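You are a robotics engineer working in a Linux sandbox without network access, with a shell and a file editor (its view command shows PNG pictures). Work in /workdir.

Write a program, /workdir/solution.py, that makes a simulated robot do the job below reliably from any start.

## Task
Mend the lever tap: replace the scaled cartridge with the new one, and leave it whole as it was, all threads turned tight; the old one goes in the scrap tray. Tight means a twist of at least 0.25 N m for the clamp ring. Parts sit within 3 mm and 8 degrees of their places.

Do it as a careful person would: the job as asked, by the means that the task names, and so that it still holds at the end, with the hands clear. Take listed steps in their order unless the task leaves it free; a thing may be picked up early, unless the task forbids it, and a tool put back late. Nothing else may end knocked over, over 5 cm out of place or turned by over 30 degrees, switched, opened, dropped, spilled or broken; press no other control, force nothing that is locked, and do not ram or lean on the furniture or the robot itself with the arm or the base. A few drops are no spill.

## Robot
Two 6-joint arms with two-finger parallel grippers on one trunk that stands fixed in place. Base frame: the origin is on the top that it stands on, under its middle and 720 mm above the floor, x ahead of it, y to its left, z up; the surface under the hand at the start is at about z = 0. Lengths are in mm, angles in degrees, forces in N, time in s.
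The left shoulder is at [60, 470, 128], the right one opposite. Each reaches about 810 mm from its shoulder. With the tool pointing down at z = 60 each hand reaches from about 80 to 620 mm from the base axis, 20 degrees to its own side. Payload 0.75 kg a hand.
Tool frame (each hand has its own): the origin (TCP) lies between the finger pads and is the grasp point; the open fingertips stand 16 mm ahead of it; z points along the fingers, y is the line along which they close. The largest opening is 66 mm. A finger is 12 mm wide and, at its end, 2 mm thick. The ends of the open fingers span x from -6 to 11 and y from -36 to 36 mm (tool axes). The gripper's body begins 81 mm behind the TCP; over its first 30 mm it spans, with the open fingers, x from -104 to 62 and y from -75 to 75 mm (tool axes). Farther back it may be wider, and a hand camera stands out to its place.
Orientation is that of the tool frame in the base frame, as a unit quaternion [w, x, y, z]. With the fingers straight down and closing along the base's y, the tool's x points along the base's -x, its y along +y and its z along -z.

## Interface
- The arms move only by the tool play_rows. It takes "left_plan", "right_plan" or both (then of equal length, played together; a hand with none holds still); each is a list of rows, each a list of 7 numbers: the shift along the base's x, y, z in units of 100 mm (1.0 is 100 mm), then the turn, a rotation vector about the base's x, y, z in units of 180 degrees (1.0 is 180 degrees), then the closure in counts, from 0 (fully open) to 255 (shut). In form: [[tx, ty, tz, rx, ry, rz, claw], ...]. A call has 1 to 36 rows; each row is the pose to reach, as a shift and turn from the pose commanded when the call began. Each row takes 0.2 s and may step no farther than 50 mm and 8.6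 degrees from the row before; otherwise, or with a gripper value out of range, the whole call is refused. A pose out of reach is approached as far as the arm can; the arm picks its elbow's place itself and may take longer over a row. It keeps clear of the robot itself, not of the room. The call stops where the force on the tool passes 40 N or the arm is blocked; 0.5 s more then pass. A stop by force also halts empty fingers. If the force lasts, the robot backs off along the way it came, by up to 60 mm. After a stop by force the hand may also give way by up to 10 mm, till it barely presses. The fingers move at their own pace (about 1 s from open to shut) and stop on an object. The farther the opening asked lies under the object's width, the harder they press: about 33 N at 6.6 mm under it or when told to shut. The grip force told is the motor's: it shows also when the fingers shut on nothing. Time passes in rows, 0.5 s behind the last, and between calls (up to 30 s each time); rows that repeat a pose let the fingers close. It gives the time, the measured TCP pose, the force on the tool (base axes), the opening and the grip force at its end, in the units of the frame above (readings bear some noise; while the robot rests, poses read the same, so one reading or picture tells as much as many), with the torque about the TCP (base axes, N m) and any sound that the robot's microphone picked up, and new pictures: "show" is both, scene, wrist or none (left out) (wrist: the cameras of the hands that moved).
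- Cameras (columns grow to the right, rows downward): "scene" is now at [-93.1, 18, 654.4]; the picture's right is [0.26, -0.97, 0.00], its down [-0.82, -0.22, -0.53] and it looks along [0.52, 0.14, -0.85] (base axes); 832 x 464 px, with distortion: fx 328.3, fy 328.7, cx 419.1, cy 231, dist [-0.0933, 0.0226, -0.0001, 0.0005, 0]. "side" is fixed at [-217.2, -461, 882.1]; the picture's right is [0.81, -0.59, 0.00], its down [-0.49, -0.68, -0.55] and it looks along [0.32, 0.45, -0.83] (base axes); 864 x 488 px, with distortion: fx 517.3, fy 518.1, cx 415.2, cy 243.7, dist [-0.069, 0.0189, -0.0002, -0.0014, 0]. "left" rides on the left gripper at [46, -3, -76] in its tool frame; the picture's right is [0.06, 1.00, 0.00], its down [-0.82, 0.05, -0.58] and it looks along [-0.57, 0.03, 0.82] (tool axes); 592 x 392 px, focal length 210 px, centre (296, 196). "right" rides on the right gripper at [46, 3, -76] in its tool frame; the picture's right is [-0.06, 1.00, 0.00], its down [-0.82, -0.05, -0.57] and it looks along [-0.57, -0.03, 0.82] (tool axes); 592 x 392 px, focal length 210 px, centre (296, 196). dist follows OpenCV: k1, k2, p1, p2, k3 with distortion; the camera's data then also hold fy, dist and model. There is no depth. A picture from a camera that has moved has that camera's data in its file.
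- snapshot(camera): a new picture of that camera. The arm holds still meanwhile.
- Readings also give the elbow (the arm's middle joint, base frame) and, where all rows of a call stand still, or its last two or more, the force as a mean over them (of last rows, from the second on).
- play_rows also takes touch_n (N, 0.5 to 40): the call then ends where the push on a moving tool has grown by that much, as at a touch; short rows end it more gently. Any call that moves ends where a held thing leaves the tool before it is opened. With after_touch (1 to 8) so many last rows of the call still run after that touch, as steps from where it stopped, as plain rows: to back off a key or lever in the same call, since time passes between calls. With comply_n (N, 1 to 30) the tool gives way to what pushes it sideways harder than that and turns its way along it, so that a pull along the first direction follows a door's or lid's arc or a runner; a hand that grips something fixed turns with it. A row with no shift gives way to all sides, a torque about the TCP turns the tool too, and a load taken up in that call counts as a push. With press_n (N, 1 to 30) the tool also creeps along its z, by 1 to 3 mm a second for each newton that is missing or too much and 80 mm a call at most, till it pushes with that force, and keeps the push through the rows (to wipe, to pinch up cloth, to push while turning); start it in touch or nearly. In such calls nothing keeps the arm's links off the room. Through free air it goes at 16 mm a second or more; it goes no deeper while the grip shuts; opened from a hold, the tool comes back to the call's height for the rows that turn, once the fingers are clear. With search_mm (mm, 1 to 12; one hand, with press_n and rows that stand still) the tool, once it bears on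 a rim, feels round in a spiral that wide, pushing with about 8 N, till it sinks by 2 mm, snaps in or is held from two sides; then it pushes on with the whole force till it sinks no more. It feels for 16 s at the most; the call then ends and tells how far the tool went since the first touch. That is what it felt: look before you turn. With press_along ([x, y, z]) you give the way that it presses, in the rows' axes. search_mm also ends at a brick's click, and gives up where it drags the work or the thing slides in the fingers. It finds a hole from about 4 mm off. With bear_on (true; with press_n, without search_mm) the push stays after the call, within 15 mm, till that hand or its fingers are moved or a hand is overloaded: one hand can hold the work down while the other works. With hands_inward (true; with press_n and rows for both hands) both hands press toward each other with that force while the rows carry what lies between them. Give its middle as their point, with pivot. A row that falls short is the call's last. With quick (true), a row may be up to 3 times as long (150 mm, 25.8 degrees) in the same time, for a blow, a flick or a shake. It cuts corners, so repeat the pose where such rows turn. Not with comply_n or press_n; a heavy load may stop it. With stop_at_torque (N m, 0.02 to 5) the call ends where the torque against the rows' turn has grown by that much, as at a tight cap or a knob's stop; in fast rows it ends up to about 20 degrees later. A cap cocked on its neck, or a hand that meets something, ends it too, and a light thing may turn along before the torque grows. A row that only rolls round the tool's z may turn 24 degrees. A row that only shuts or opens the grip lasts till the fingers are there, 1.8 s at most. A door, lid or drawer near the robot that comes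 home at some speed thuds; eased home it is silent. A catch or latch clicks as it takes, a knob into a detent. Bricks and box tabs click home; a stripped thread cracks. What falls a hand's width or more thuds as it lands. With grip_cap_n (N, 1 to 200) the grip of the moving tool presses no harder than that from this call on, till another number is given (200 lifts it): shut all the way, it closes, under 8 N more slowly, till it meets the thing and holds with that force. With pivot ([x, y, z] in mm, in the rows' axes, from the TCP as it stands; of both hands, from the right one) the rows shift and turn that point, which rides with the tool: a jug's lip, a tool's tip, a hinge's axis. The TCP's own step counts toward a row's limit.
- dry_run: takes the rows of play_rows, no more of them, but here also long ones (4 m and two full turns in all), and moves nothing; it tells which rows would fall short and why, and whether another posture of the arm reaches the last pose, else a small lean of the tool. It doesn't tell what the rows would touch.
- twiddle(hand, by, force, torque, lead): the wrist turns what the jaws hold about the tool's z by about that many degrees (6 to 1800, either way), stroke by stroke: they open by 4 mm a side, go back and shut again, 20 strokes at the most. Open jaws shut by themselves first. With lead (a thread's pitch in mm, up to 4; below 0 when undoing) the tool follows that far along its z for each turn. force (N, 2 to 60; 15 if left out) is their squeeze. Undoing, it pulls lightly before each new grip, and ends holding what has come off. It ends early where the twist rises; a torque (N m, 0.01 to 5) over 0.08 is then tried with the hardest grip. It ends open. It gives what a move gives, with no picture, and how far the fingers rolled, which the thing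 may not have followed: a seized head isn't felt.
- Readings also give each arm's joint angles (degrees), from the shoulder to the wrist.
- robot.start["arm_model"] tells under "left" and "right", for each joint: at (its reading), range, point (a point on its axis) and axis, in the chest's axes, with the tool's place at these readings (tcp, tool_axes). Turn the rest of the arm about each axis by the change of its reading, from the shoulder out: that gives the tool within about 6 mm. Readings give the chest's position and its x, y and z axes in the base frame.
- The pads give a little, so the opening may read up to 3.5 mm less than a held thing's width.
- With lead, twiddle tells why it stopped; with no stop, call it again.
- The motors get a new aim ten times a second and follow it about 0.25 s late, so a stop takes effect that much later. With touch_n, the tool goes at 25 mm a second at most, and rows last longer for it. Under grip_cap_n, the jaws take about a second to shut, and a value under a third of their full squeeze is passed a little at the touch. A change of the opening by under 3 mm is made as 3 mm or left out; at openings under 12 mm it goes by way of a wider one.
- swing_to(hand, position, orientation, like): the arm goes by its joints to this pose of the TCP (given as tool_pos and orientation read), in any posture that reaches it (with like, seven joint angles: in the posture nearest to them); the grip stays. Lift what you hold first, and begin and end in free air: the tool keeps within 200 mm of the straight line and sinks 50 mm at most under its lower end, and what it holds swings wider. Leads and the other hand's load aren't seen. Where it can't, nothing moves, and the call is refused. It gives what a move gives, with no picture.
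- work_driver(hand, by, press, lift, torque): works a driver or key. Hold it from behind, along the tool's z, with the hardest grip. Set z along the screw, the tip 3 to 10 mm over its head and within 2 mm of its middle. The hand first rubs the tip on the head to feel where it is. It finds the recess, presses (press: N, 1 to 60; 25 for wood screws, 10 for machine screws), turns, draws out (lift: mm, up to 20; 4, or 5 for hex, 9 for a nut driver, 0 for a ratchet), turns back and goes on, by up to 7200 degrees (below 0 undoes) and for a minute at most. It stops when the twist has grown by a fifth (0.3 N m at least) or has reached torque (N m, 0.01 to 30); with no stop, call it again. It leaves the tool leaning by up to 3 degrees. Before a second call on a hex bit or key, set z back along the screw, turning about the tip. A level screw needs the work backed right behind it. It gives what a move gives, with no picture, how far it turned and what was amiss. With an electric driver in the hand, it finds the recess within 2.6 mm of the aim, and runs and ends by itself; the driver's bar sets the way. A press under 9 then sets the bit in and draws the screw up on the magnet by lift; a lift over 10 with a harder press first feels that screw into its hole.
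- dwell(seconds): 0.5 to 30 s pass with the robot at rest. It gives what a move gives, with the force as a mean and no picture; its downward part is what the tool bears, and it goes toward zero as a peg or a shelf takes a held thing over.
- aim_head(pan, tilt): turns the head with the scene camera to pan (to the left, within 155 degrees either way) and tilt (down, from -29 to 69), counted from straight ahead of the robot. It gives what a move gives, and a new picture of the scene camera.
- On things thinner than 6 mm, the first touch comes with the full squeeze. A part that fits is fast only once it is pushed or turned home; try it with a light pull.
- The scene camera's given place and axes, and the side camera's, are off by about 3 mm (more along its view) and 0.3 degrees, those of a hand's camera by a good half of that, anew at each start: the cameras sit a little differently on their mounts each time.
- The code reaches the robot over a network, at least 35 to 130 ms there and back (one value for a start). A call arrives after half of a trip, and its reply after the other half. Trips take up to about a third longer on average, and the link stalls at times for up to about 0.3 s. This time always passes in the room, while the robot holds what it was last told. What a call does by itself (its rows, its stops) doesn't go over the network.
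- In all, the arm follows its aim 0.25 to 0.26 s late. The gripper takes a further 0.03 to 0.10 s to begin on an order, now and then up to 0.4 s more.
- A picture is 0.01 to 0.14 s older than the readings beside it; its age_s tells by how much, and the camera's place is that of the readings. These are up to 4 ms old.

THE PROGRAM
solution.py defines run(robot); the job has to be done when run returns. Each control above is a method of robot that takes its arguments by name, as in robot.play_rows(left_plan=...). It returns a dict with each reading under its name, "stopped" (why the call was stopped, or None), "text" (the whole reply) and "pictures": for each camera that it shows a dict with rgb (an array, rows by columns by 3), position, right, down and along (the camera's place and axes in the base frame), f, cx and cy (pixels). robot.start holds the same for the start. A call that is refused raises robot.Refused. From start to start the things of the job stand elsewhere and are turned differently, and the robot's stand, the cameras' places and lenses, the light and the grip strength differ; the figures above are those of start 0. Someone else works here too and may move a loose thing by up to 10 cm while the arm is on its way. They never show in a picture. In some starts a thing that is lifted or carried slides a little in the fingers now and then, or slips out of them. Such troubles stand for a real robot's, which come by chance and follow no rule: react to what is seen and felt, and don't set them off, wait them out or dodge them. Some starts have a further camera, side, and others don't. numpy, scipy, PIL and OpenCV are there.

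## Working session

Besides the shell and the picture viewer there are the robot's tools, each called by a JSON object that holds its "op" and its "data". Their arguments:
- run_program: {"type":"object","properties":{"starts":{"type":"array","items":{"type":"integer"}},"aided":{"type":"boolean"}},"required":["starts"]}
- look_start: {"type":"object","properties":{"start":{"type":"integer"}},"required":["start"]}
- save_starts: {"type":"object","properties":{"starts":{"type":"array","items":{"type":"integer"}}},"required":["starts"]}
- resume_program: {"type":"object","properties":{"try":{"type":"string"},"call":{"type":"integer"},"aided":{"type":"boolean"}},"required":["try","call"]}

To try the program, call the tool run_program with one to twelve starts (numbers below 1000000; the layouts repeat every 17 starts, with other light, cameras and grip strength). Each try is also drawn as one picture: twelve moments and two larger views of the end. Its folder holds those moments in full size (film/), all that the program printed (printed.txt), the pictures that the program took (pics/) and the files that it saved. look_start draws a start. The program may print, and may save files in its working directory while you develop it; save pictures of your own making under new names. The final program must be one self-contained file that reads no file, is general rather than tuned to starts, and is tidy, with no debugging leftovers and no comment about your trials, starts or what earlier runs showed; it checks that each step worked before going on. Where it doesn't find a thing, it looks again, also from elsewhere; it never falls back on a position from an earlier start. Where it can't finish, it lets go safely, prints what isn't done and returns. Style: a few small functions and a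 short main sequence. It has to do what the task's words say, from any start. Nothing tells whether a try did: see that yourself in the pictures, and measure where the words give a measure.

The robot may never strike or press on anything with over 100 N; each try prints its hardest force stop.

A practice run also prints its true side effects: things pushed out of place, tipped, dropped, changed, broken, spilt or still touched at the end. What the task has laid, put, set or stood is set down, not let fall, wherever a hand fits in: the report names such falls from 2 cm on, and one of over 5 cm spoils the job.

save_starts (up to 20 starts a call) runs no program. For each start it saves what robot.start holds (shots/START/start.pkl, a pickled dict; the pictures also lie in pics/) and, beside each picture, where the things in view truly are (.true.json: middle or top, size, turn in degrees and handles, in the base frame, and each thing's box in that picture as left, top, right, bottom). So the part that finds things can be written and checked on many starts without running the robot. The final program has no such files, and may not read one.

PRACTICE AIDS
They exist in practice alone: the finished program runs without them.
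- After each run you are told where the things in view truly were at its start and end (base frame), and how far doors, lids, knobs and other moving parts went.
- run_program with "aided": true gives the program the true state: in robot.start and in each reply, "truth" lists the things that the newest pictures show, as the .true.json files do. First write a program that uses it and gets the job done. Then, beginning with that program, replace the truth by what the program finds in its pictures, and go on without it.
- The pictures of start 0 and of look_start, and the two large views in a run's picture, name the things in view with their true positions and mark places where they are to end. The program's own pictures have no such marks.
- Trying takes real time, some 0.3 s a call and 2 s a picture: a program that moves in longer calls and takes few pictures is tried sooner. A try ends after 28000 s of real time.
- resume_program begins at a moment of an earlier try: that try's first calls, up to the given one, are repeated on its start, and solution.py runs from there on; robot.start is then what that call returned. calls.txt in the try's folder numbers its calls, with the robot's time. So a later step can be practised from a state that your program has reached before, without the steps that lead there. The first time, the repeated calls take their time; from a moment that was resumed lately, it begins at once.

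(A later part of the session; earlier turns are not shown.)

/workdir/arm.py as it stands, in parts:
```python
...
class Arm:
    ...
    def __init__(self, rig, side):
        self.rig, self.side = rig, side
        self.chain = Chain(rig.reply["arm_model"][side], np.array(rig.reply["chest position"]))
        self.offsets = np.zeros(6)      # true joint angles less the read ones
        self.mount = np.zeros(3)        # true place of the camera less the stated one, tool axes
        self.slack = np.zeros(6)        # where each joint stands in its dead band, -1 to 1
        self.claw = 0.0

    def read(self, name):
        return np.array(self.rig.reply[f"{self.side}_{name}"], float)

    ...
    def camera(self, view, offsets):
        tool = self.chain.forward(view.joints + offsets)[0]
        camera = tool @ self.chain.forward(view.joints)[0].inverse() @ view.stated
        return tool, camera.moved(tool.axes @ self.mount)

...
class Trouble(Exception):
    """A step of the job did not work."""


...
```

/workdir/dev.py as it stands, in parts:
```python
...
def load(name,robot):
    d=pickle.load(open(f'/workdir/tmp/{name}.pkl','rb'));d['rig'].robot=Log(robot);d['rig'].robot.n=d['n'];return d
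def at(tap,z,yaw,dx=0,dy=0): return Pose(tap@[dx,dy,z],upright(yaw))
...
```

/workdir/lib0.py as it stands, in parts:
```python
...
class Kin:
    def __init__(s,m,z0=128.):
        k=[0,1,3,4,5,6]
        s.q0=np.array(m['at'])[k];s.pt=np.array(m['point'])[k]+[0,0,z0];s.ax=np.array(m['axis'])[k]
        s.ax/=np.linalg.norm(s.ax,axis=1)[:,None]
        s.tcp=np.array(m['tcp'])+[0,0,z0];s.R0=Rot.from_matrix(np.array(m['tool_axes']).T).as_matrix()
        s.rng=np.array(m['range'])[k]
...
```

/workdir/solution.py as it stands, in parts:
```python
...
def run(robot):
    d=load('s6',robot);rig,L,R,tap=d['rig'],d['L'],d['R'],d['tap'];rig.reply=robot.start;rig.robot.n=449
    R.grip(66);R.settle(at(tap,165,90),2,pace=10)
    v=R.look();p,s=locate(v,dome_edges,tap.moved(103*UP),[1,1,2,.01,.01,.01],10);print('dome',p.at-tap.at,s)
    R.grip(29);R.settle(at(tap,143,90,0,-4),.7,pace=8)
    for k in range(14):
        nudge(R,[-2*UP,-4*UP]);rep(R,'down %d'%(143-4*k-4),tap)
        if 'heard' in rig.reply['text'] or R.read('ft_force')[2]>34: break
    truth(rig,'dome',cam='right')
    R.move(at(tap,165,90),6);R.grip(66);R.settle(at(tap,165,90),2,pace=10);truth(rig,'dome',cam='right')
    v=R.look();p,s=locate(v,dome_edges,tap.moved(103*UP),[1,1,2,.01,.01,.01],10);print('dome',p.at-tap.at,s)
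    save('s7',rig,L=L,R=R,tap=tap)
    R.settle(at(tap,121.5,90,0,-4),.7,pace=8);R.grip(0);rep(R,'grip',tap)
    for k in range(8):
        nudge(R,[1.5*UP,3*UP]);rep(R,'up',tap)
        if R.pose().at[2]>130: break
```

```bash
cd /workdir; mkdir -p old; cp core.py arm.py parts.py dev.py old/; cat > core.py <<'E'
import cv2
import numpy as np
from scipy.ndimage import gaussian_filter1d
from scipy.spatial.transform import Rotation

UP = np.array([0.0, 0.0, 1.0])
DOWN = np.diag([-1.0, 1.0, -1.0])


class Trouble(Exception):
    """A step of the job did not work."""


# ---------------------------------------------------------------- geometry

def turn(rotvec):
    return Rotation.from_rotvec(rotvec, degrees=True).as_matrix()


def rotvec(matrix):
    return Rotation.from_matrix(matrix).as_rotvec(degrees=True)


def upright(yaw):
    """The tool's axes with the fingers straight down, turned by yaw."""
    return turn(yaw * UP) @ DOWN


def yaw_of(axes):
    return np.degrees(np.arctan2(-axes[0, 1], axes[1, 1]))


def tilt_of(axes):
    return np.degrees(np.arccos(np.clip(axes[2, 2], -1, 1)))


def wrap(angle, period=360.0):
    return (angle + period / 2) % period - period / 2


def heading(angle):
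    angle = np.radians(angle)
    return np.stack([np.cos(angle), np.sin(angle), 0 * angle], -1)


def apart(a, b):
    """The level distance between two places."""
    return np.hypot(*np.moveaxis(np.subtract(a, b)[..., :2], -1, 0))


def grid(xs, ys, z=0.0):
    return np.stack(np.meshgrid(xs, ys, [z], indexing="ij"), -1)[:, :, 0].astype(float)


class Pose:
    """A place and its axes (columns)."""

    def __init__(self, at, axes=np.eye(3)):
        self.at, self.axes = np.array(at, float), np.array(axes, float)

    def __matmul__(self, other):
        if isinstance(other, Pose):
            return Pose(self @ other.at, self.axes @ other.axes)
        return np.asarray(other, float) @ self.axes.T + self.at

    def inverse(self):
        return Pose(-self.axes.T @ self.at, self.axes.T)

    def moved(self, step):
        """Shifted by step[:3] and turned about its own place by step[3:]."""
        return Pose(self.at + step[:3], turn(step[3:]) @ self.axes if len(step) > 3 else self.axes)

    def turned(self, yaw):
        return self.moved(np.r_[0, 0, 0, yaw * UP])

    def level(self, z):
        return Pose([*self.at[:2], z], self.axes)

    def to(self, other):
        return np.r_[other.at - self.at, rotvec(other.axes @ self.axes.T)]


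class Chain:
    """Kinematics of one arm's six moving joints."""
    MOVING = [0, 1, 3, 4, 5, 6]

    def __init__(self, model, chest):
        self.home, self.limits, axes, points = (
            np.array(model[key], float)[self.MOVING] for key in ("at", "range", "axis", "point"))
        self.axes = axes / np.linalg.norm(axes, axis=1, keepdims=True)
        self.points = points + chest
        self.tool = Pose(np.add(model["tcp"], chest), turn(rotvec(np.transpose(model["tool_axes"]))))

    def forward(self, joints):
        """The tool's pose and its Jacobian (mm and degrees per degree)."""
        link, axes, points = Pose([0, 0, 0]), [], []
        for axis, point, bend in zip(self.axes, self.points, turn(self.axes * (joints - self.home)[:, None])):
            axes.append(link.axes @ axis)
            points.append(link @ point)
            link = link @ Pose(point - bend @ point, bend)
        tool = link @ self.tool
        return tool, np.c_[np.radians(np.cross(axes, tool.at - points)), axes].T

    def solve(self, goal, joints):
        """The joint angles for a pose, from a guess nearby; None if there are none."""
        for _ in range(40):
            tool, jacobian = self.forward(joints)
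            miss = tool.to(goal)
            if np.abs(miss).max() < 0.01:
                return joints
            step = np.linalg.lstsq(jacobian, miss, rcond=1e-4)[0]
            joints = joints + step / max(1.0, np.abs(step).max() / 25)
        return None


# ---------------------------------------------------------------- pictures

class View:
    """A picture with its lens and the pose of its camera."""

    def __init__(self, picture):
        self.rgb = np.asarray(picture["rgb"], np.float32)
        axes = np.transpose([picture["right"], picture["down"], picture["along"]])
        self.pose = Pose(picture["position"], turn(rotvec(axes)))
        self.focal = np.array([picture["f"], picture.get("fy", picture["f"])])
        self.centre = np.array([picture["cx"], picture["cy"]]) - 0.5
        self.dist = np.array(picture.get("dist", np.zeros(5)), float)
        smooth = cv2.GaussianBlur(self.rgb, (0, 0), 0.7)
        self.slopes = [np.gradient(smooth, axis=axis) for axis in (1, 0)]

    def project(self, points, pose=None):
        local = (pose or self.pose).inverse() @ points
        x, y = np.moveaxis(local[..., :2] / np.maximum(local[..., 2:], 1.0), -1, 0)
        k1, k2, p1, p2, k3 = self.dist
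        r2 = x * x + y * y
        radial = 1 + r2 * (k1 + r2 * (k2 + r2 * k3))
        bent = np.stack([x * radial + 2 * p1 * x * y + p2 * (r2 + 2 * x * x),
                         y * radial + 2 * p2 * x * y + p1 * (r2 + 2 * y * y)], -1)
        return bent * self.focal + self.centre

    def colours(self, pixels):
        """The colours at a 2-D array of pixel places; black outside the picture."""
        return cv2.remap(self.rgb, pixels.astype(np.float32), None, cv2.INTER_CUBIC)

    def inside(self, pixels, margin=2):
        return ((pixels > margin) & (pixels < np.array(self.rgb.shape[1::-1]) - 1 - margin)).all(-1)


# A cue says how the colour changes across an edge, going outward: weights of
# red, green and blue, scaled so that 1 is a faint edge. ANY takes every change.
ONTO_TABLE = np.array([-1.0, 1.0, 0.0]) / 4
OFF_DARK = np.array([1.0, 1.0, 1.0]) / 20
OFF_BRASS = np.array([-1.0, 0.0, 1.0]) / 5
OFF_BLUE = np.array([0.0, 1.0, -1.0]) / 4
OFF_RED = np.array([-1.0, 1.0, 0.0]) / 12
ANY = None
STEP = 0.25


def normals_of(pixels):
    along = np.gradient(pixels, axis=0)
    return along[:, ::-1] * [-1, 1] / (np.linalg.norm(along, axis=1, keepdims=True) + 1e-9)


def strength_of(slope, cue):
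    return np.linalg.norm(slope, axis=-1) / 12 if cue is None else np.maximum(slope @ cue, 0)


def likeness(view, outline, place, shifts=np.zeros((1, 2))):
    """How well the picture's edges run along an outline, up to 1, for each shift in pixels."""
    scores = []
    for edge, cue in outline:
        pixels = view.project(place @ edge)
        nx, ny = normals_of(pixels).T[..., None]
        spots = (pixels + shifts[:, None]).astype(np.float32)
        gx, gy = (cv2.remap(slope, spots, None, cv2.INTER_LINEAR) for slope in view.slopes)
        across, along = strength_of(gx * nx + gy * ny, cue) ** 2, strength_of(gx * ny - gy * nx, cue) ** 2
        scores.append((across - along) / (across + along + 0.3))
    return np.hstack(scores).mean(1)


def scan(view, edges, guesses, span, step):
    """For each guess, the best level shift within span mm, as (likeness, pose); the best first."""
    offsets, found = grid(*[np.arange(-span, span + 0.1, step)] * 2).reshape(-1, 3), []
    for guess in guesses:
        outline = edges(guess.inverse() @ view.pose.at)
        middle = guess @ outline[0][0].mean(0)
        if view.inside(view.project(middle)):
            scores = likeness(view, outline, guess, view.project(middle + offsets) - view.project(middle))
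            found.append((scores.max(), guess.moved(offsets[scores.argmax()])))
    return sorted(found, key=lambda entry: -entry[0])


def measure(model, x, spread, reach):
    """Edge strengths across a model's outlines, and how each parameter shifts those."""
    strokes, across, strength = model(x), np.arange(-reach, reach + STEP / 2, STEP), []
    normals = [normals_of(pixels) for _, pixels, _ in strokes]
    for (view, pixels, cue), normal in zip(strokes, normals):
        colours = view.colours(pixels[:, None] + across[:, None] * normal[:, None])
        slope = gaussian_filter1d(colours, 0.6 / STEP, axis=1, order=1) / STEP
        strength.append(strength_of(slope, cue) * view.inside(pixels)[:, None])
    flat = lambda found: np.vstack([pixels for _, pixels, _ in found])
    shifts = [((flat(model(x + 0.01 * step)) - flat(strokes)) * np.vstack(normals)).sum(1) * 100
              for step in np.diag(spread)]
    return np.vstack(strength), np.transpose(shifts)


def best_guess(strength, shifts, reach):
    """The parameters (in spreads) that lay the outlines on most edges, by a narrowing search."""
    random = np.random.default_rng(0)
    rows = np.arange(len(strength))
    soft = strength ** 2 / (1 + strength ** 2)
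    guesses, width = np.zeros((1, shifts.shape[1])), 1.0
    sway = np.sqrt((shifts ** 2).sum(1).mean())
    for _ in range(7):
        blurred = gaussian_filter1d(soft, max(0.5, 0.2 * width * sway) / STEP, axis=1, mode="constant")
        guesses = np.repeat(guesses, 1500 // len(guesses), axis=0)
        guesses = guesses + width * random.normal(size=guesses.shape)
        places = np.clip((guesses @ shifts.T + reach) / STEP + 0.5, 0, soft.shape[1] - 1).astype(int)
        score = blurred[rows, places].mean(1) * np.exp(-0.01 * (guesses ** 2).sum(1))
        guesses, width = guesses[np.argsort(-score)[:15]], width * 0.55
    return guesses[0]


def fit(model, spread, reach=0.0):
    """The parameters that lay a model's outlines on the edges in its pictures.

    model(x) lists strokes (view, pixels, cue), each running anticlockwise round its thing;
    x is near zero, within about spread. With a reach (pixels) a wide search comes first.
    """
    spread = np.array(spread, float)
    x = np.zeros(len(spread))
    if reach:
        x = best_guess(*measure(model, x, spread, reach), reach)
    for window in (2.0, 1.0):
        strength, shifts = measure(model, x * spread, spread, 5.0)
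        across, rows, step = np.arange(-5.0, 5.1, STEP), np.arange(len(strength)), np.zeros(len(x))
        peaks = np.zeros_like(strength)
        peaks[:, 1:-1] = (strength[:, 1:-1] >= strength[:, :-2]) & (strength[:, 1:-1] > strength[:, 2:])
        peaks *= strength ** 2 / (1 + strength ** 2)
        for _ in range(8):
            near = peaks * np.exp(-0.5 * ((across - (shifts @ step)[:, None]) / window) ** 2)
            pick = np.clip(near.argmax(1), 1, len(across) - 2)
            low, top, high = (strength[rows, pick + k] for k in (-1, 0, 1))
            found = across[pick] + STEP * np.clip(0.5 * (high - low) / (2 * top - low - high + 1e-9), -1, 1)
            miss = found - shifts @ step
            weight = near[rows, pick] / (1 + (miss / (0.5 * window)) ** 2) / 0.6 ** 2
            step = np.linalg.solve(shifts.T * weight @ shifts + np.eye(len(x)), shifts.T * weight @ found - x)
        x = x + step
    return x * spread


def locate(view, edges, guess, spread, frame=None):
    """The pose near guess whose edges lie on the picture's, as (likeness, pose).

    spread bounds the shifts along and the turns about the axes of frame (or of guess).
    """
    frame, found = frame or guess, []
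    for reach in (0.0, 22.0):
        outline, local = edges(guess.inverse() @ view.pose.at), frame.inverse() @ guess
        placed = lambda x: frame @ Pose(x[:3], turn(x[3:])) @ local
        pose = placed(fit(lambda x: [(view, view.project(placed(x) @ edge), cue) for edge, cue in outline],
                          spread, reach))
        found.append((likeness(view, outline, pose)[0], pose))
    return max(found, key=lambda entry: entry[0])
E
cat > parts.py <<'E'
from core import *

# ---------------------------------------------------------------- shapes (mm)

RIM = 103.0
TRAY_FLOOR = 4.0


def line(a, b, count):
    return np.linspace(a, b, count)


def arc(radius, height, start=0.0, end=360.0, count=40):
    """Points on a level circle, anticlockwise seen from above."""
    return radius * heading(start + (np.arange(count) + 0.5) * (end - start) / count) + height * UP


def facing(eye, radius, height, half, count=24):
    """The part of a level circle that is nearest to the eye, or with half below 0 farthest."""
    middle = np.degrees(np.arctan2(eye[1], eye[0])) + (180 if half < 0 else 0)
    return arc(radius, height, middle - abs(half), middle + abs(half), count)


def plate_edges(eye=None):
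    """The top edges of the tap's plate, less what hoses, lugs and spout hide."""
    a, b, z = 60, 80, 19.5
    return [(edge, ONTO_TABLE) for edge in (
        line([-a, 72, z], [-a, -72, z], 28), line([a, -72, z], [a, -18, z], 12), line([a, 18, z], [a, 72, z], 12),
        line([52, b, z], [14, b, z], 9), line([-14, b, z], [-52, b, z], 9),
        line([-52, -b, z], [-14, -b, z], 9), line([14, -b, z], [52, -b, z], 9))]


def tray_edges(eye):
    corners = np.array([[50, -65, 27], [50, 65, 27], [-50, 65, 27], [-50, -65, 27]], float)
    edges = []
    for a, b in zip(corners, np.roll(corners, -1, axis=0)):
        side = line(0.9 * a + 0.1 * b, 0.1 * a + 0.9 * b, 16)
        faces_eye = np.cross(b - a, UP) @ (eye - a) > 0
        edges.append((side * [1, 1, 0 if faces_eye else 1], OFF_RED))
    return edges


def rim_edges(eye):
    return [(arc(24.25, RIM), ANY), (arc(19.9, RIM), ANY)]


def neck_edges(eye):
    return [(facing(eye, 12, 51.2, 150, 30), ANY), (facing(eye, 12, 28.3, 60, 10), ANY),
            (facing(eye, 4.3, 73.8, -70, 10), ANY)]


def cartridge_edges(eye):
    return neck_edges(eye) + [(facing(eye, 17.5, 28.3, 80), ANY), (facing(eye, 17.5, 0, 70), ANY)]


def hexagon_edges(eye):
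    corners = arc(20.78, 19.3, -30, 390, 7)
    return [(arc(12.3, 19.3), ANY)] + [(line(0.9 * a + 0.1 * b, 0.1 * a + 0.9 * b, 8), ANY)
                                       for a, b in zip(corners, corners[1:])]


def ring_edges(eye):
    return hexagon_edges(eye) + [(facing(eye, 19.7, 0, 60, 16), ANY)]


def dome_edges(eye):
    return [(arc(20.8, 19), ANY), (arc(12.5, 19, count=30), ANY), (facing(eye, 24.25, 13.4, 70, 16), ANY),
            (facing(eye, 24.25, 0, 60, 16), ANY)]


def handle_edges(eye):
    return [(arc(19.4, 24.5, -60, 240), ANY), (facing(eye, 21, 0, 70, 16), ANY),
            (line([7.6, -80, 28.2], [7.6, -25, 24], 16), ANY), (line([-7.6, -25, 24], [-7.6, -80, 28.2], 16), ANY)]


class Part:
    """A part of the tap. Its frame lies at its foot, with the tap's axes when it is fitted."""

    def __init__(self, name, edges, height, seat, entry, tips, width, period=0, ahead=4.0, fitted=None):
        self.name, self.height = name, height
        self.edges, self.fitted_edges = edges, fitted or edges
        self.seat = seat        # the height of its foot in the tap
        self.entry = entry      # the height of its foot where it first meets what guides it
        self.tips = tips        # the height of the fingertips over its foot when it is held
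        self.width = width      # the opening when it is held
        self.period = period    # the turn after which it looks the same; 0 if it is round
        self.ahead = ahead      # where its axis lies between the pads, along the tool's x
        self.pose = None        # where it was last seen on the table

    def grasp(self, place, yaw):
        return Pose(place.at + (self.tips + 16) * UP + self.ahead * heading(yaw), upright(yaw))

    def spread(self, shift):
        return [shift, shift, 1.5, 0.01, 0.01, 4 if self.period else 0.01]


def tap_parts():
    return (Part("handle", handle_edges, 32, 123, 141, 2.0, 40.5, period=360),
            Part("dome cover", dome_edges, 19, RIM, 115.5, 2.5, 47.5),
            Part("clamp ring", ring_edges, 19.3, 96, 118.5, 9.8, 35.4, period=60, ahead=0.0, fitted=hexagon_edges),
            Part("old cartridge", cartridge_edges, 74, 67, RIM, 39, 22.5, fitted=neck_edges),
            Part("new cartridge", cartridge_edges, 74, 67, RIM, 39, 22.5, fitted=neck_edges))
E
cat > tools/t_scene.py <<'E'
import sys,pickle,json,time;sys.path.insert(0,'/workdir')
from parts import *
np.set_printoptions(precision=1,suppress=True,linewidth=170)
def search(view,edges,xs,ys,yaws,span,step):
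    G=[Pose(p).turned(y) for p in grid(xs,ys).reshape(-1,3) for y in yaws]
    return scan(view,edges,G,span,step)
for s in range(17):
    d=pickle.load(open(f'shots/{s}/start.pkl','rb'));v=View(d['pictures']['scene'])
    t={q['name']:q for q in json.load(open(f'shots/{s}/pics/000_scene.true.json'))['things']}
    t.update({q['name']:q for q in json.load(open(f'shots/{s}/pics/000_side.true.json'))['things']})
    t0=time.time();out=[]
    for name,edges,xs,ys,yaws in (('dome cover',plate_edges,range(100,400,60),range(-180,200,60),range(-30,31,6)),('scrap tray',tray_edges,range(40,400,60),range(60,420,60),range(-90,90,10)),('new cartridge',cartridge_edges,range(0,400,60),range(-400,100,60),[0])):
        F=search(v,edges,xs,ys,yaws,30,2)
        sc,p=locate(v,edges,F[0][1],[3,3,.1,.01,.01,3])
        other=[f for f in F if apart(f[1].at,p.at)>40][0][0]
        out.append(f"{(p.at-t[name]['centre'])[:2]} {yaw_of(p.axes):.1f} {F[0][0]:.2f} {sc:.2f} /{other:.2f}")
    print(s,' | '.join(out),'%.1fs'%(time.time()-t0))
E
python3 tools/t_scene.py
```

```text
0 [-4.3  1.5] -1.4 0.71 0.64 /0.40 | [-1.7  1.1] -0.2 0.96 0.92 /0.28 | [-2.8  4.5] 0.0 0.81 0.81 /0.41 4.8s
1 [0.1 2.8] 0.2 0.75 0.73 /0.36 | [0.  4.5] 0.1 0.96 0.95 /0.24 | [-0.9  2.9] 0.1 0.79 0.83 /0.46 4.7s
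2 [3.8 2.2] -0.4 0.54 0.54 /0.37 | [4.5 2.3] -0.1 0.92 0.89 /0.26 | [4.  3.3] -0.0 0.77 0.80 /0.43 4.8s
3 [-5.2 -0.1] 0.2 0.70 0.69 /0.40 | [-0.5 -0. ] -0.3 0.94 0.91 /0.19 | [-91.8  89.1] 0.0 0.45 0.44 /0.41 4.7s
4 [-8.7  0.4] -0.2 0.69 0.70 /0.36 | [-4.5  1. ] 0.3 0.91 0.92 /0.20 | [-2.1  2.4] 0.0 0.73 0.75 /0.46 4.8s
5 [-8.5 -1.1] 0.3 0.69 0.65 /0.57 | [-3.3 -0.5] 0.3 0.90 0.91 /0.22 | [-2.9 -2.3] -0.2 0.75 0.80 /0.46 4.9s
6 [-2.  -0.7] 0.1 0.69 0.65 /0.38 | [4.2 0. ] -0.2 0.92 0.92 /0.23 | [ 3.6 -1.3] 0.0 0.77 0.84 /0.44 5.0s
7 [-6.6 -2.3] 0.0 0.71 0.67 /0.38 | [ 0.5 -0.2] 0.0 0.92 0.91 /0.19 | [-1.5 -4.6] -0.2 0.76 0.78 /0.35 4.8s
8 [-5.3 -3.6] -0.2 0.53 0.54 /0.41 | [-3.2 -3.5] 0.1 0.94 0.84 /0.29 | [-1.3  0.2] 0.0 0.80 0.83 /0.45 4.7s
9 [-1.2  1.1] -0.5 0.62 0.60 /0.50 | [-0.2  5. ] 0.0 0.95 0.95 /0.23 | [-1.6 -2.8] -0.1 0.80 0.82 /0.40 4.7s
10 [-5.5  2.8] 0.1 0.71 0.61 /0.65 | [0.6 4.4] 0.1 0.90 0.90 /0.28 | [0.9 1.4] 0.0 0.75 0.78 /0.45 4.6s
11 [-10.1   0.2] -0.4 0.62 0.50 /0.38 | [-5.5  2.1] -0.0 0.95 0.93 /0.24 | [-6.  -1.9] -0.1 0.76 0.79 /0.45 4.6s
12 [-8.1  1.7] -0.1 0.68 0.68 /0.38 | [-1.2  2.6] -0.4 0.92 0.92 /0.25 | [-2.   1.8] 0.1 0.80 0.80 /0.48 4.7s
13 [-4.2  3.7] 0.1 0.63 0.58 /0.37 | [-4.9  5.6] 0.1 0.96 0.94 /0.24 | [-3.9  3. ] 0.1 0.80 0.83 /0.45 4.8s
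14 [-5.  -1.1] -0.2 0.64 0.63 /0.40 | [-2.4 -4.3] -0.0 0.90 0.86 /0.26 | [1.2 2.3] -0.0 0.75 0.79 /0.36 4.7s
15 [-9.7 -5. ] -0.3 0.71 0.72 /0.37 | [-4.5 -7.9] -0.3 0.88 0.88 /0.25 | [-5.6 -3.4] 0.1 0.45 0.48 /0.39 4.8sTraceback (most recent call last):
  File "/workdir/tools/t_scene.py", line 16, in <module>
    out.append(f"{(p.at-t[name]['centre'])[:2]} {yaw_of(p.axes):.1f} {F[0][0]:.2f} {sc:.2f} /{other:.2f}")
                        ~^^^^^^
KeyError: 'scrap tray'
```

```bash
cd /workdir; python3 - <<'E'
s=open('parts.py').read()
old=s[s.index('def plate_edges'):s.index('def rim_edges')]
new='''def box_edges(eye, x, y, top, cue):
    """The outline of a box on the table: the foot of each side that faces the eye, else its top."""
    corners, edges = np.array([[x, -y, top], [x, y, top], [-x, y, top], [-x, -y, top]], float), []
    for a, b in zip(corners, np.roll(corners, -1, axis=0)):
        faces_eye = np.cross(b - a, UP) @ (eye - a) > 0
        edges.append((line(0.94 * a + 0.06 * b, 0.06 * a + 0.94 * b, 24) * [1, 1, not faces_eye], cue))
    return edges


def plate_edges(eye):
    return box_edges(eye, 60, 80, 19.5, ONTO_TABLE)


def tap_edges(eye):
    spout = [line([12, -170, 84], [12, -85, 66], 16), line([-12, -85, 66], [-12, -170, 84], 16)]
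    return plate_edges(eye) + [(edge, ANY) for edge in spout]


def tray_edges(eye):
    return box_edges(eye, 50, 65, 27, OFF_RED)


'''
open('parts.py','w').write(s.replace(old,new))
s=open('tools/t_scene.py').read()
s=s.replace("('dome cover',plate_edges","('dome cover',tap_edges").replace(",('scrap tray',tray_edges,range(40,400,60),range(60,420,60),range(-90,90,10)),('new cartridge',cartridge_edges,range(0,400,60),range(-400,100,60),[0]))",",)")
s=s.replace("    print(s,","""    G=grid(np.arange(-60,380,2),np.arange(-440,440,2),18);r,g,b=np.moveaxis(v.colours(v.project(G)),-1,0)
    m=cv2.boxFilter(((b-g>.2*b+5)&(b-r>.4*b+5)).astype('f4'),-1,(19,19),normalize=False)*4;m=cv2.GaussianBlur(m,(0,0),3);k=np.unravel_index(m.argmax(),m.shape)
    out.append(f"{(G[k]-t['new cartridge']['centre'])[:2]} {m.max():.0f} /{m[apart(G,G[k])>60].max():.0f}")
    print(s,""")
open('tools/t_scene.py','w').write(s)
E
python3 tools/t_scene.py
```

```text
0 [-0.7  1.5] 0.0 0.60 0.64 /0.34 | [-7. 13.] 571 /0 3.1s
1 [0.6 2.7] 0.3 0.65 0.69 /0.33 | [-5. 11.] 231 /0 3.2s
2 [4.8 2.2] -0.0 0.51 0.57 /0.30 | [-1.  7.] 403 /0 3.1s
3 [ 1.1 -0.1] 0.1 0.63 0.63 /0.31 | [8. 7.] 64 /0 3.1s
4 [-2.4  0.3] 0.5 0.63 0.66 /0.33 | [-6. 10.] 585 /1 3.2s
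5 [-1.8 -1.6] 0.5 0.63 0.65 /0.36 | [-7.  6.] 518 /0 3.2s
6 [ 4.8 -0.7] 0.3 0.63 0.67 /0.33 | [0. 6.] 387 /0 3.2s
7 [ 0.  -2.2] 0.2 0.62 0.64 /0.30 | [-8.  2.] 601 /0 3.2s
8 [-0.1 -3.7] -0.1 0.57 0.58 /0.32 | [-7.  7.] 526 /0 3.2s
9 [-0.5  1. ] 0.0 0.63 0.59 /0.37 | [-6.  5.] 504 /0 3.1s
10 [1.6 2.7] 0.5 0.62 0.66 /0.35 | [-7.  7.] 546 /0 3.2s
11 [-5.3 -0.1] -0.1 0.60 0.60 /0.33 | [-14.   3.] 673 /1 3.4s
12 [-1.3  1.7] 0.1 0.63 0.66 /0.32 | [-10.   4.] 369 /0 3.1s
13 [-3.7  3.8] 0.2 0.64 0.64 /0.32 | [-7. 12.] 616 /1 3.1s
14 [ 0.7 -1.2] -0.1 0.60 0.64 /0.31 | [-4.  9.] 513 /0 3.4s
15 [-3.5 -5. ] -0.0 0.63 0.65 /0.32 | [-14.  -5.] 355 /1 3.2s
16 [3.6 3. ] 0.0 0.59 0.62 /0.38 | [-16.  10.] 153 /0 3.1s
```

```bash
cd /workdir; cat > arm.py <<'E'
from parts import *

# ---------------------------------------------------------------- the robot

FULL_OPENING = 66.0
# Degrees that each joint lags: by friction, by the arm's weight, and by the hand's lopsided weight.
DEAD_BAND = np.array([0.12, 0.5, 0.25, 0.07, 0.07, 0.2])
SAG = np.array([0.0, -0.8, -0.5, 0.0, 0.0, 0.0])
DROOP = np.array([0.0, 0.04, 0.05, 0.3, 0.3, 0.0])


class Rig:
    """The robot, its newest reply and the sounds that it has heard."""

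    def __init__(self, robot):
        self.robot, self.reply, self.sounds = robot, robot.start, ""

    def call(self, control, **arguments):
        try:
            self.reply = getattr(self.robot, control)(**arguments)
        except self.robot.Refused as refusal:
            raise Trouble(f"the robot refused: {refusal}") from None
        self.sounds += "".join(text for text in self.reply["text"].splitlines() if text.startswith("heard"))
        return self.reply

    def look(self, camera):
        return View(self.robot.snapshot(camera=camera)["pictures"][camera])


class Arm:
    """One arm. Its poses are true ones, as far as its calibration knows them."""

    def __init__(self, rig, side):
        self.rig, self.side = rig, side
        self.chain = Chain(rig.reply["arm_model"][side], np.array(rig.reply["chest position"]))
        self.shoulder = self.chain.points[0]
        self.easy_yaw = -90.0 * np.sign(self.shoulder[1])
        self.offsets = np.zeros(6)      # the true joint angles less the read ones
        self.mount = np.zeros(3)        # the true place of the camera less the stated one, in tool axes
        self.slack = np.zeros(6)        # where each joint stands in its dead band, -1 to 1
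        self.claw = 0.0
        self.tap = None                 # the tap's pose as this arm sees it
        self.part = self.held = None    # what it holds, and the pose of that in the tool's frame

    def read(self, name):
        return np.array(self.rig.reply[f"{self.side}_{name}"], float)

    def read_joints(self):
        """The joint angles, made finer by the reading of the tool's pose."""
        angles = self.read("joint angles")[Chain.MOVING]
        axes = Rotation.from_quat(np.roll(self.read("orientation"), -1)).as_matrix()
        solved = self.chain.solve(Pose(self.read("tool_pos"), axes), angles)
        return angles if solved is None else solved

    def pose(self):
        return self.chain.forward(self.read_joints() + self.offsets)[0]

    def yaw(self, axes):
        return self.easy_yaw + wrap(yaw_of(axes) - self.easy_yaw)

    def reaches(self, pose):
        joints = self.chain.solve(pose, self.read_joints())
        low, high = self.chain.limits.T
        return joints is not None and np.all((joints > low + [3, 3, 14, 3, 3, 3]) & (joints < high - 3))

    def look(self):
        """A picture from the hand; its tool and pose are the true ones of hand and camera."""
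        view = self.rig.look(self.side)
        view.joints, view.stated, view.opening = self.read_joints(), view.pose, float(self.read("opening"))
        view.tool, view.pose = self.camera(view, self.offsets)
        keep(self, view)  # DEV
        return view

    def camera(self, view, offsets):
        tool = self.chain.forward(view.joints + offsets)[0]
        camera = tool @ self.chain.forward(view.joints)[0].inverse() @ view.stated
        return tool, camera.moved(tool.axes @ self.mount)

    def play(self, steps, **options):
        """Play rows of shifts (mm) and turns (degrees); True if they ran to their end."""
        steps = np.array(steps, float)
        rows = np.c_[steps[:, :3] / 100, steps[:, 3:] / 180, np.full(len(steps), self.claw)]
        reply = self.rig.call("play_rows", **{f"{self.side}_plan": rows.tolist()}, **options)
        trace(self)  # DEV
        if self.part and self.read("opening") < self.part.width - 8:
            name, self.part = self.part.name, None
            raise Trouble(f"the {name} slipped out of the fingers")
        return not reply["stopped"]

    def command(self, joints):
        """The pose that has to be commanded for the joints to truly stand so."""
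        tool, jacobian = self.chain.forward(joints)
        droop = np.cross(tool.axes[:, 0], UP) @ jacobian[3:] * DROOP
        return self.chain.forward(joints - self.offsets + self.slack * DEAD_BAND + SAG + droop)[0]

    def follow(self, path, **options):
        """Pass through poses, one a row. A push that the hand now exerts stays."""
        joints, steps = self.read_joints() + self.offsets, []
        start = self.command(joints)
        for pose in path:
            ahead = self.chain.solve(pose, joints)
            if ahead is None:
                raise Trouble(f"the {self.side} hand cannot reach {pose.at.round()}")
            self.slack, joints = np.clip(self.slack + (ahead - joints) / 0.08, -1, 1), ahead
            steps.append(start.to(self.command(joints)))
        return self.play(steps + steps[-1:], **options)

    def move(self, *goals, pace=25.0, swing=6.5, **options):
        """Go straight from pose to pose, by at most pace mm and swing degrees a row."""
        path, start = [], self.pose()
        for goal in goals:
            step = start.to(goal)
            count = int(max(np.linalg.norm(step[:3]) / pace, np.linalg.norm(step[3:]) / swing)) + 1
            path += [start.moved(step * k / count) for k in range(1, count + 1)]
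            start = goal
        return all(self.follow(path[first:first + 35], **options) for first in range(0, len(path), 35))

    def rise(self, height, pace=2.0):
        return self.move(self.pose().moved(height * UP), pace=pace)

    def settle(self, goal, within, pace=8.0):
        """Go to a pose in free air and correct till the hand rests within so many mm of it."""
        for attempt in range(10):
            miss = self.pose().to(goal)
            error = max(np.hypot(*miss[:2]), abs(miss[2]) / 1.5, np.linalg.norm(miss[3:]) / 1.5)
            if error < within * (1 + 0.15 * attempt):
                return
            if not self.move(goal, pace=pace):
                break
        raise Trouble(f"the {self.side} hand did not get to {goal.at.round()}")

    def grip(self, opening):
        self.part = None
        self.claw = 255 * (1 - min(opening / FULL_OPENING, 1))
        self.play(np.zeros((3, 6)))
        return float(self.read("opening"))


# ---------------------------------------------------------------- calibration

# The corners of a fingertip as the hand's camera sees them, in tool axes (y: which side).
FINGER = np.array([[18.2, 1, -13.3], [9.0, 1, 16.0], [-1.1, 1, 16.1], [-4.7, 1, -7.0]])
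JOINT_SPREAD = np.array([0.8, 0.8, 1.2, 2.2, 2.2, 1.5])


def finger_edges(opening):
    edges = []
    for side in (1, -1):
        corners = FINGER * [1, side * opening / 2, 1]
        for a, b, share in zip(corners, corners[1:], ((0.5, 0.93), (0.15, 0.85), (0.08, 0.6))):
            edges.append(line(a + share[0] * (b - a), a + share[1] * (b - a), 10)[::side])
    return edges


def fit_mount(arm, views):
    """Find the camera's true place on the hand from the fingers in its pictures."""
    def fingers(x):
        return [(view, view.project(view.tool @ edge, view.pose.moved(view.tool.axes @ x)), OFF_DARK)
                for view in views for edge in finger_edges(view.opening)]

    arm.mount = arm.mount + fit(fingers, [1.5, 1.5, 2], 9)


def fit_joints(arm, views, top):
    """Find the joints' offsets and the tap's pose from its plate and top; gives the likeness."""
    def placed(x):
        return arm.tap.moved(np.r_[x[6:8], 0, 0, 0, x[8]])

    def strokes(x):
        cameras = [arm.camera(view, arm.offsets + x[:6])[1] for view in views]
        return [(view, view.project(placed(x) @ edge, camera), cue)
                for view, camera, outline in zip(views, cameras, outlines) for edge, cue in outline]

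    spread, x = np.r_[JOINT_SPREAD, 2.5, 2.5, 0.7], np.zeros(9)
    for edges, scale, reach in (([], 1, 35), ([], 0.5, 18), (top, 0.3, 12), (top, 1, 0)):
        outlines = [plate_edges(placed(x).inverse() @ view.pose.at) + edges for view in views]
        x = x + fit(lambda y: strokes(x + y), scale * spread, reach)
    arm.offsets, arm.tap = arm.offsets + x[:6], placed(x)
    for view in views:
        view.tool, view.pose = arm.camera(view, arm.offsets)
    note('cal', arm.side, arm.mount, arm.offsets, arm.tap.at, [[round(float(likeness(v, o, arm.tap)[0]), 2) for o in (oo[:4], oo[4:])] for v, oo in zip(views, outlines)])  # DEV
    return np.mean([likeness(view, outline, arm.tap) for view, outline in zip(views, outlines)])
E
cat > job.py <<'E'
from arm import *

# ---------------------------------------------------------------- finding things

SEEN = 0.5      # the likeness from which a thing counts as found
TABLE = grid(np.arange(-140, 400, 2), np.arange(-460, 460, 2))


def search(view, edges, around, radius, yaws):
    """The best pose of an upright thing near a place, as (likeness, pose)."""
    steps = np.arange(-radius, radius + 1, 50)
    guesses = [Pose(around + offset).turned(yaw) for offset in grid(steps, steps).reshape(-1, 3) for yaw in yaws]
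    found = [locate(view, edges, pose, [2, 2, 0.5, 0.01, 0.01, 4])
             for _, pose in scan(view, edges, guesses, 26, 2)[:4]]
    return max(found, key=lambda entry: entry[0], default=(0.0, None))


def blue_patch(view):
    """Where the new cartridge's blue body shows on the table, or None."""
    red, green, blue = np.moveaxis(view.colours(view.project(TABLE + 18 * UP)), -1, 0)
    is_blue = (blue - green > 0.2 * blue + 5) & (blue - red > 0.4 * blue + 5)
    area = cv2.GaussianBlur(4 * cv2.boxFilter(is_blue.astype(np.float32), -1, (19, 19), normalize=False), (0, 0), 3)
    return Pose(TABLE.reshape(-1, 3)[area.argmax()]) if area.max() > 40 else None


def bare_table(view):
    """For each point of TABLE, how far it is from anything but bare table (mm)."""
    colours = np.log(cv2.GaussianBlur(view.colours(view.project(TABLE)), (0, 0), 1.0).clip(1))
    red, green, blue = np.moveaxis(colours, -1, 0)
    usual = np.median(colours[green - red > 0.05], axis=0)
    bare = ((green - red > 0.5 * (usual[1] - usual[0])) & (np.abs(green - blue - usual[1] + usual[2]) < 0.2)
            & (green > usual[1] - 0.9))
    return 2 * cv2.distanceTransform(cv2.medianBlur(bare.astype(np.uint8), 5), cv2.DIST_L2, 5)


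def sight(view, part, around):
    """The pose of a part that stands on the table near a place, or None."""
    score, pose = locate(view, part.edges, part.pose, part.spread(4))
    if score < SEEN + 0.1:
        score, pose = search(view, part.edges, around * [1, 1, 0], 150, np.arange(0, part.period or 1, 10))
        if pose:
            score, pose = locate(view, part.edges, pose, part.spread(2))
    note('sight', part.name, score, pose and pose.at, pose and yaw_of(pose.axes))  # DEV
    return pose if score > SEEN else None


# ---------------------------------------------------------------- room for the hand

def hand_points(opening):
    """Points on the outside of fingers, rail and cameras, in the tool's frame."""
    fingers = [[x, y, 16 - up] for up in (0, 20, 40, 65) for x in (-1 - 0.16 * up, 9 + 0.31 * up)
               for y in (opening / 2, opening / 2 + 3 + 0.55 * up)]
    body = [[25, 82, -69], [-25, 82, -69], [25, 45, -69], [-25, 45, -69],
            [-104, 25, -81], [-65, 25, -81], [62, 15, -65]]
    half = np.array(fingers + body, float)
    return np.vstack([half, half * [1, -1, 1]])


def clearance(points, obstacles):
    """The least distance of points (last but one axis) from obstacles (end, end, radius, top)."""
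    gaps = []
    for a, b, radius, top in obstacles:
        a, way = np.array(a[:2]), np.subtract(b[:2], a[:2])
        share = np.clip((points[..., :2] - a) @ way / (way @ way + 1e-9), 0, 1)
        aside, above = apart(points[..., :2], a + share[..., None] * way) - radius, points[..., 2] - top
        gaps.append(np.where(above > 0, np.hypot(aside.clip(0), above), aside).min(-1))
    return np.min(gaps, axis=0)


# The tap's body, spout, plate and hoses: ends (x, y), radius and top.
TAP_SHAPE = [((0, 0), (0, 0), 28, 155), ((0, -20), (0, -100), 13, 83), ((0, -100), (0, -184), 13, 98),
             ((-35, -60), (-35, 60), 30, 22), ((35, -60), (35, 60), 30, 22),
             ((50, 0), (115, -45), 18, 55), ((50, 0), (115, 45), 18, 55)]
TRUNK_SHAPE = [((0, 0), (0, 0), 22, 700), ((0, 0), (0, 0), 50, 60)]
TRUNK_BERTH = 135.0     # from this far off the hand clears the trunk however it is turned


class Job:
    """What is known of the table, and the moves over it."""

    def __init__(self, robot):
        self.rig = Rig(robot)
        self.left, self.right = Arm(self.rig, "left"), Arm(self.rig, "right")
        self.handle, self.dome, self.ring, self.old, self.new = self.parts = tap_parts()
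        self.bare = self.tray = None

    def obstacles(self, but):
        tap = self.right.tap
        shapes = [(tap @ [*a, 0], tap @ [*b, 0], radius, top) for a, b, radius, top in TAP_SHAPE]
        shapes += [(arm.shoulder, arm.shoulder, radius, top) for arm in (self.left, self.right)
                   for radius, top in ((112, 25), (75, 170))]
        shapes += [(part.pose.at, part.pose @ [0, -part.lever, 0], 24 if part.height < 50 else 18, part.height)
                   for part in self.parts if part.pose and part is not but]
        return shapes + TRUNK_SHAPE

    def travel(self, arm, goal, within=2.0):
        """Go up, over everything and round the trunk, and down to a pose."""
        start = arm.pose()
        top, yaws, path = max(start.at[2], goal.at[2]), [arm.yaw(start.axes), arm.yaw(goal.axes)], []
        if apart(start.at, goal.at) > 30 or abs(yaws[1] - yaws[0]) > 15:
            top = max(top, 166 if arm.part and arm.part.height > 50 else 184)
            for share in np.linspace(0, 1, 7):
                at = start.at + share * (goal.at - start.at)
                at = at * max(1, TRUNK_BERTH / apart(at, [0, 0, 0]))
                path.append(Pose(at, upright(np.interp(share, [0, 1], yaws))))
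        path = [within_reach(arm, pose.level(top)) for pose in [start, *path, goal]]
        if not arm.move(*path, goal):
            raise Trouble(f"the {arm.side} hand met something on its way")
        arm.settle(goal, within)

    def rest(self, arm):
        self.travel(arm, Pose([170, 0.6 * arm.shoulder[1], 230], upright(arm.easy_yaw)), 10)

    def best_yaw(self, arm, part, place):
        """The turn of the hand that suits a part and leaves most room round it."""
        own, obstacles = yaw_of(place.axes), self.obstacles(part)
        if part.lever:
            yaws = [(arm.yaw(upright(own + 90 + off)), abs(off)) for off in (0, -20, 20, -40, 40)]
        else:
            yaws = [arm.yaw(upright(own + yaw)) for yaw in range(0, 360, part.period or 15)]
            yaws = [(yaw, abs(yaw - arm.easy_yaw)) for yaw in yaws]
        points = hand_points(part.width + 20)
        ranked = sorted(((min(clearance(part.grasp(place, yaw) @ points, obstacles), 20) - 0.03 * off, yaw)
                         for yaw, off in yaws), reverse=True)
        for room, yaw in ranked:
            if room > -5 and arm.reaches(part.grasp(place, yaw)):
                note('yaw', part.name, yaw, room)  # DEV
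                return yaw
        raise Trouble(f"there is no room for the hand at the {part.name}")

    def parking(self, arm, part):
        """A bare spot on the table where the hand has room to leave a part."""
        spots, yaw = TABLE[::5, ::5].reshape(-1, 3), arm.easy_yaw
        bare = np.min([np.roll(self.bare, int(along / 2), axis=1)[::5, ::5].ravel()
                       for along in (0, part.lever / 2, part.lever)], axis=0) - 25
        body = np.vstack([arc(24, 0, count=8) + [0, -along, 0] for along in (0, part.lever / 2, part.lever)])
        points = np.vstack([part.grasp(Pose([0, 0, 0]), yaw) @ hand_points(FULL_OPENING), body])
        room = np.minimum(clearance(spots[:, None] + points, self.obstacles(part)), 1.3 * bare)
        reach = apart(spots, arm.shoulder)
        merit = np.minimum(room, 35) - 0.02 * apart(spots, arm.tap.at) - 0.2 * (np.abs(reach - 310) - 110).clip(0)
        best = np.argmax(np.where((room > 5) & (reach < 480), merit, -np.inf))
        if room[best] <= 5:
            raise Trouble(f"there is no room on the table for the {part.name}")
        note('parking', part.name, spots[best], room[best])  # DEV
        return Pose(spots[best])


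def within_reach(arm, pose):
    """The pose, lowered a little if the arm cannot reach so high there."""
    return next((pose.moved(-drop * UP) for drop in range(0, 24, 4) if arm.reaches(pose.moved(-drop * UP))), pose)


def tap_yaw(arm):
    return arm.easy_yaw + yaw_of(arm.tap.axes)


def seated(arm, part):
    return arm.tap @ Pose(part.seat * UP)


# ---------------------------------------------------------------- looking

def survey(job):
    """Find tap, tray, new cartridge and bare table with the head's camera."""
    for pan, tilt in ((0, 66), (-25, 60), (25, 60), (0, 45)):
        view = View(job.rig.call("aim_head", pan=pan, tilt=tilt)["pictures"]["scene"])
        score, tap = search(view, tap_edges, np.array([220.0, 0, 0]), 175, range(-30, 31, 6))
        note('survey', score, tap.at, yaw_of(tap.axes))  # DEV
        if score > 0.45:
            job.left.tap = job.right.tap = tap.level(0)
            job.bare, job.new.pose = bare_table(view), blue_patch(view)
            return
        job.rest(job.left)
        job.rest(job.right)
    raise Trouble("the tap is not to be seen")


def calibrate(job, arm, top, lowest):
    """Learn how the arm truly stands, from four pictures of the tap."""
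    views, inward = [], np.sign(arm.shoulder[1]) * np.array([0.0, 1.0, 0.0])
    arm.grip(FULL_OPENING)
    for up, yaw in ((30, 1.0), (0, 1.0), (0, 0.5), (25, 0.1)):
        station = Pose(arm.tap.at + (lowest + up) * UP, upright(tap_yaw(arm) - yaw * arm.easy_yaw))
        station = next((station.moved(shift * inward) for shift in range(0, 100, 5)
                        if arm.reaches(station.moved((shift - 8) * inward))), station)
        if views:
            arm.settle(station, 4, pace=25)
        else:
            job.travel(arm, station, 4)
        views.append(arm.look())
    before = arm.offsets, arm.mount, arm.tap
    fit_mount(arm, views)
    if fit_joints(arm, views, top) < SEEN:
        arm.offsets, arm.mount, arm.tap = before
        raise Trouble(f"the {arm.side} hand's pictures do not match the tap")


def hover(arm, part):
    """The pose of the hand for looking down on a part in the tap."""
    return part.grasp(seated(arm, part), tap_yaw(arm)).moved((max(part.height, 141 - part.seat) - part.tips + 12) * UP)


def inspect(job, arm, part):
    """The pose of a part in the tap, or None if it is not there."""
    arm.grip(FULL_OPENING)
    job.travel(arm, hover(arm, part), 1.2)
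    view = arm.look()
    guesses = [seated(arm, part).turned(yaw) for yaw in range(0, 60 if part.period == 60 else 1, 10)]
    score, pose = max((locate(view, part.fitted_edges, guess, [1.5, 1.5, 2, 0.01, 0.01, part.spread(0)[5]])
                       for guess in guesses), key=lambda entry: entry[0])
    note('inspect', part.name, score, pose.at - seated(arm, part).at, yaw_of(pose.axes))  # DEV
    return pose if score > SEEN else None


def find(job, arm, part):
    """Find a part on the table: where it was last seen, else from farther off and all round."""
    arm.grip(FULL_OPENING)
    stations = [Pose([x, y, 190], upright(arm.easy_yaw + turned)) for turned in (0, -np.sign(arm.easy_yaw) * 70)
                for x, y in ((120, -240), (110, -110), (220, -130), (160, 60))]
    if part.pose:
        stations.insert(0, part.grasp(part.pose, job.best_yaw(arm, part, part.pose)).level(124))
    for station in filter(arm.reaches, stations):
        job.travel(arm, station, 3)
        view = arm.look()
        part.pose = (part is job.new and blue_patch(view)) or part.pose or Pose(station.at * [1, 1, 0])
        pose = sight(view, part, station.at)
        if pose:
            part.pose = pose
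            return
    raise Trouble(f"the {part.name} is not to be seen")


def see_held(arm):
    """Measure how the part lies in the fingers."""
    view, part = arm.look(), arm.part
    pads = view.tool @ Pose([4, 0, 11])
    score, pose = locate(view, part.edges, view.tool @ arm.held, [2, 0.15, 2.5, 0.3, 2.5, 3 if part.lever else 0.2], pads)
    note('held', part.name, score, (view.tool.inverse() @ pose).at, arm.held.to(view.tool.inverse() @ pose))  # DEV
    if score < 0.4:
        raise Trouble(f"the {part.name} does not lie in the fingers as it should")
    arm.held = view.tool.inverse() @ pose


# ---------------------------------------------------------------- handling

def grasp(arm, part, place, yaw):
    """Come straight down on a part and take hold of it."""
    goal = part.grasp(place, yaw)
    arm.grip(part.width + 20)
    arm.settle(goal.level(max(arm.pose().at[2] - 1, goal.at[2])), 1.5)
    arm.settle(goal, 0.8)
    opening = arm.grip(0)
    note('grasp', part.name, opening, goal.to(arm.pose()))  # DEV
    if abs(opening - part.width) > 3:
        raise Trouble(f"the fingers missed the {part.name}")
    arm.part, arm.held, part.pose = part, goal.inverse() @ place, None


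def pick_up(job, arm, part):
    """Take a part from the table, after a last look from close by."""
    for _ in range(3):
        find(job, arm, part)
        yaw = job.best_yaw(arm, part, part.pose)
        job.travel(arm, part.grasp(part.pose, yaw).moved((part.height - part.tips + 12) * UP), 1.5)
        score, place = locate(arm.look(), part.edges, part.pose, part.spread(2))
        note('close', part.name, score, part.pose.to(place))  # DEV
        if score > SEEN and apart(place.at, part.pose.at) < 6:
            turned = wrap(yaw_of(place.axes) - yaw_of(part.pose.axes)) if part.period else 0.0
            grasp(arm, part, place, yaw + turned)
            lift_clear(job, arm)
            return
    raise Trouble(f"the {part.name} is not where it was seen")


def lift_clear(job, arm):
    """Lift what is held off the table, and a little away from whatever is nearest."""
    start, obstacles = arm.pose().moved(8 * UP), job.obstacles(arm.part)
    points = np.vstack([hand_points(arm.part.width), arm.held @ arc(20, 0, count=8)])
    steps = [np.zeros(3), *arc(12, 0, count=8)]
    step = max(steps, key=lambda step: min(clearance(start.moved(step) @ points, obstacles), 12))
    arm.move(start, start.moved(step), pace=6)


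def set_down(job, arm, place):
    """Stand what is held on a place, by touch, and let go."""
    part = arm.part
    goal = part.grasp(place, arm.easy_yaw) if not part.lever else place @ arm.held.inverse()
    job.travel(arm, goal.moved(16 * UP))
    for _ in range(3):
        arm.move(goal.moved(-10 * UP), pace=2, touch_n=6)
        if arm.pose().at[2] < goal.at[2] + 9:
            break
    else:
        raise Trouble(f"something is in the way of the {part.name}")
    note('down', part.name, goal.to(arm.pose()))  # DEV
    part.pose = (arm.pose() @ arm.held).level(place.at[2])
    part.pose = Pose(part.pose.at).turned(yaw_of(part.pose.axes))
    arm.grip(part.width + 20)
    arm.rise(part.height - part.tips + 14, pace=8)


def park(job, arm):
    """Leave what is held on the table, and see that it stands there."""
    part = arm.part
    job.new.pose = job.new.pose and (blue_patch(job.rig.look("scene")) or job.new.pose)
    set_down(job, arm, job.parking(arm, part))
    pose = sight(arm.look(), part, part.pose.at)
    if not pose:
        raise Trouble(f"the {part.name} does not stand where it was put")
    part.pose = pose


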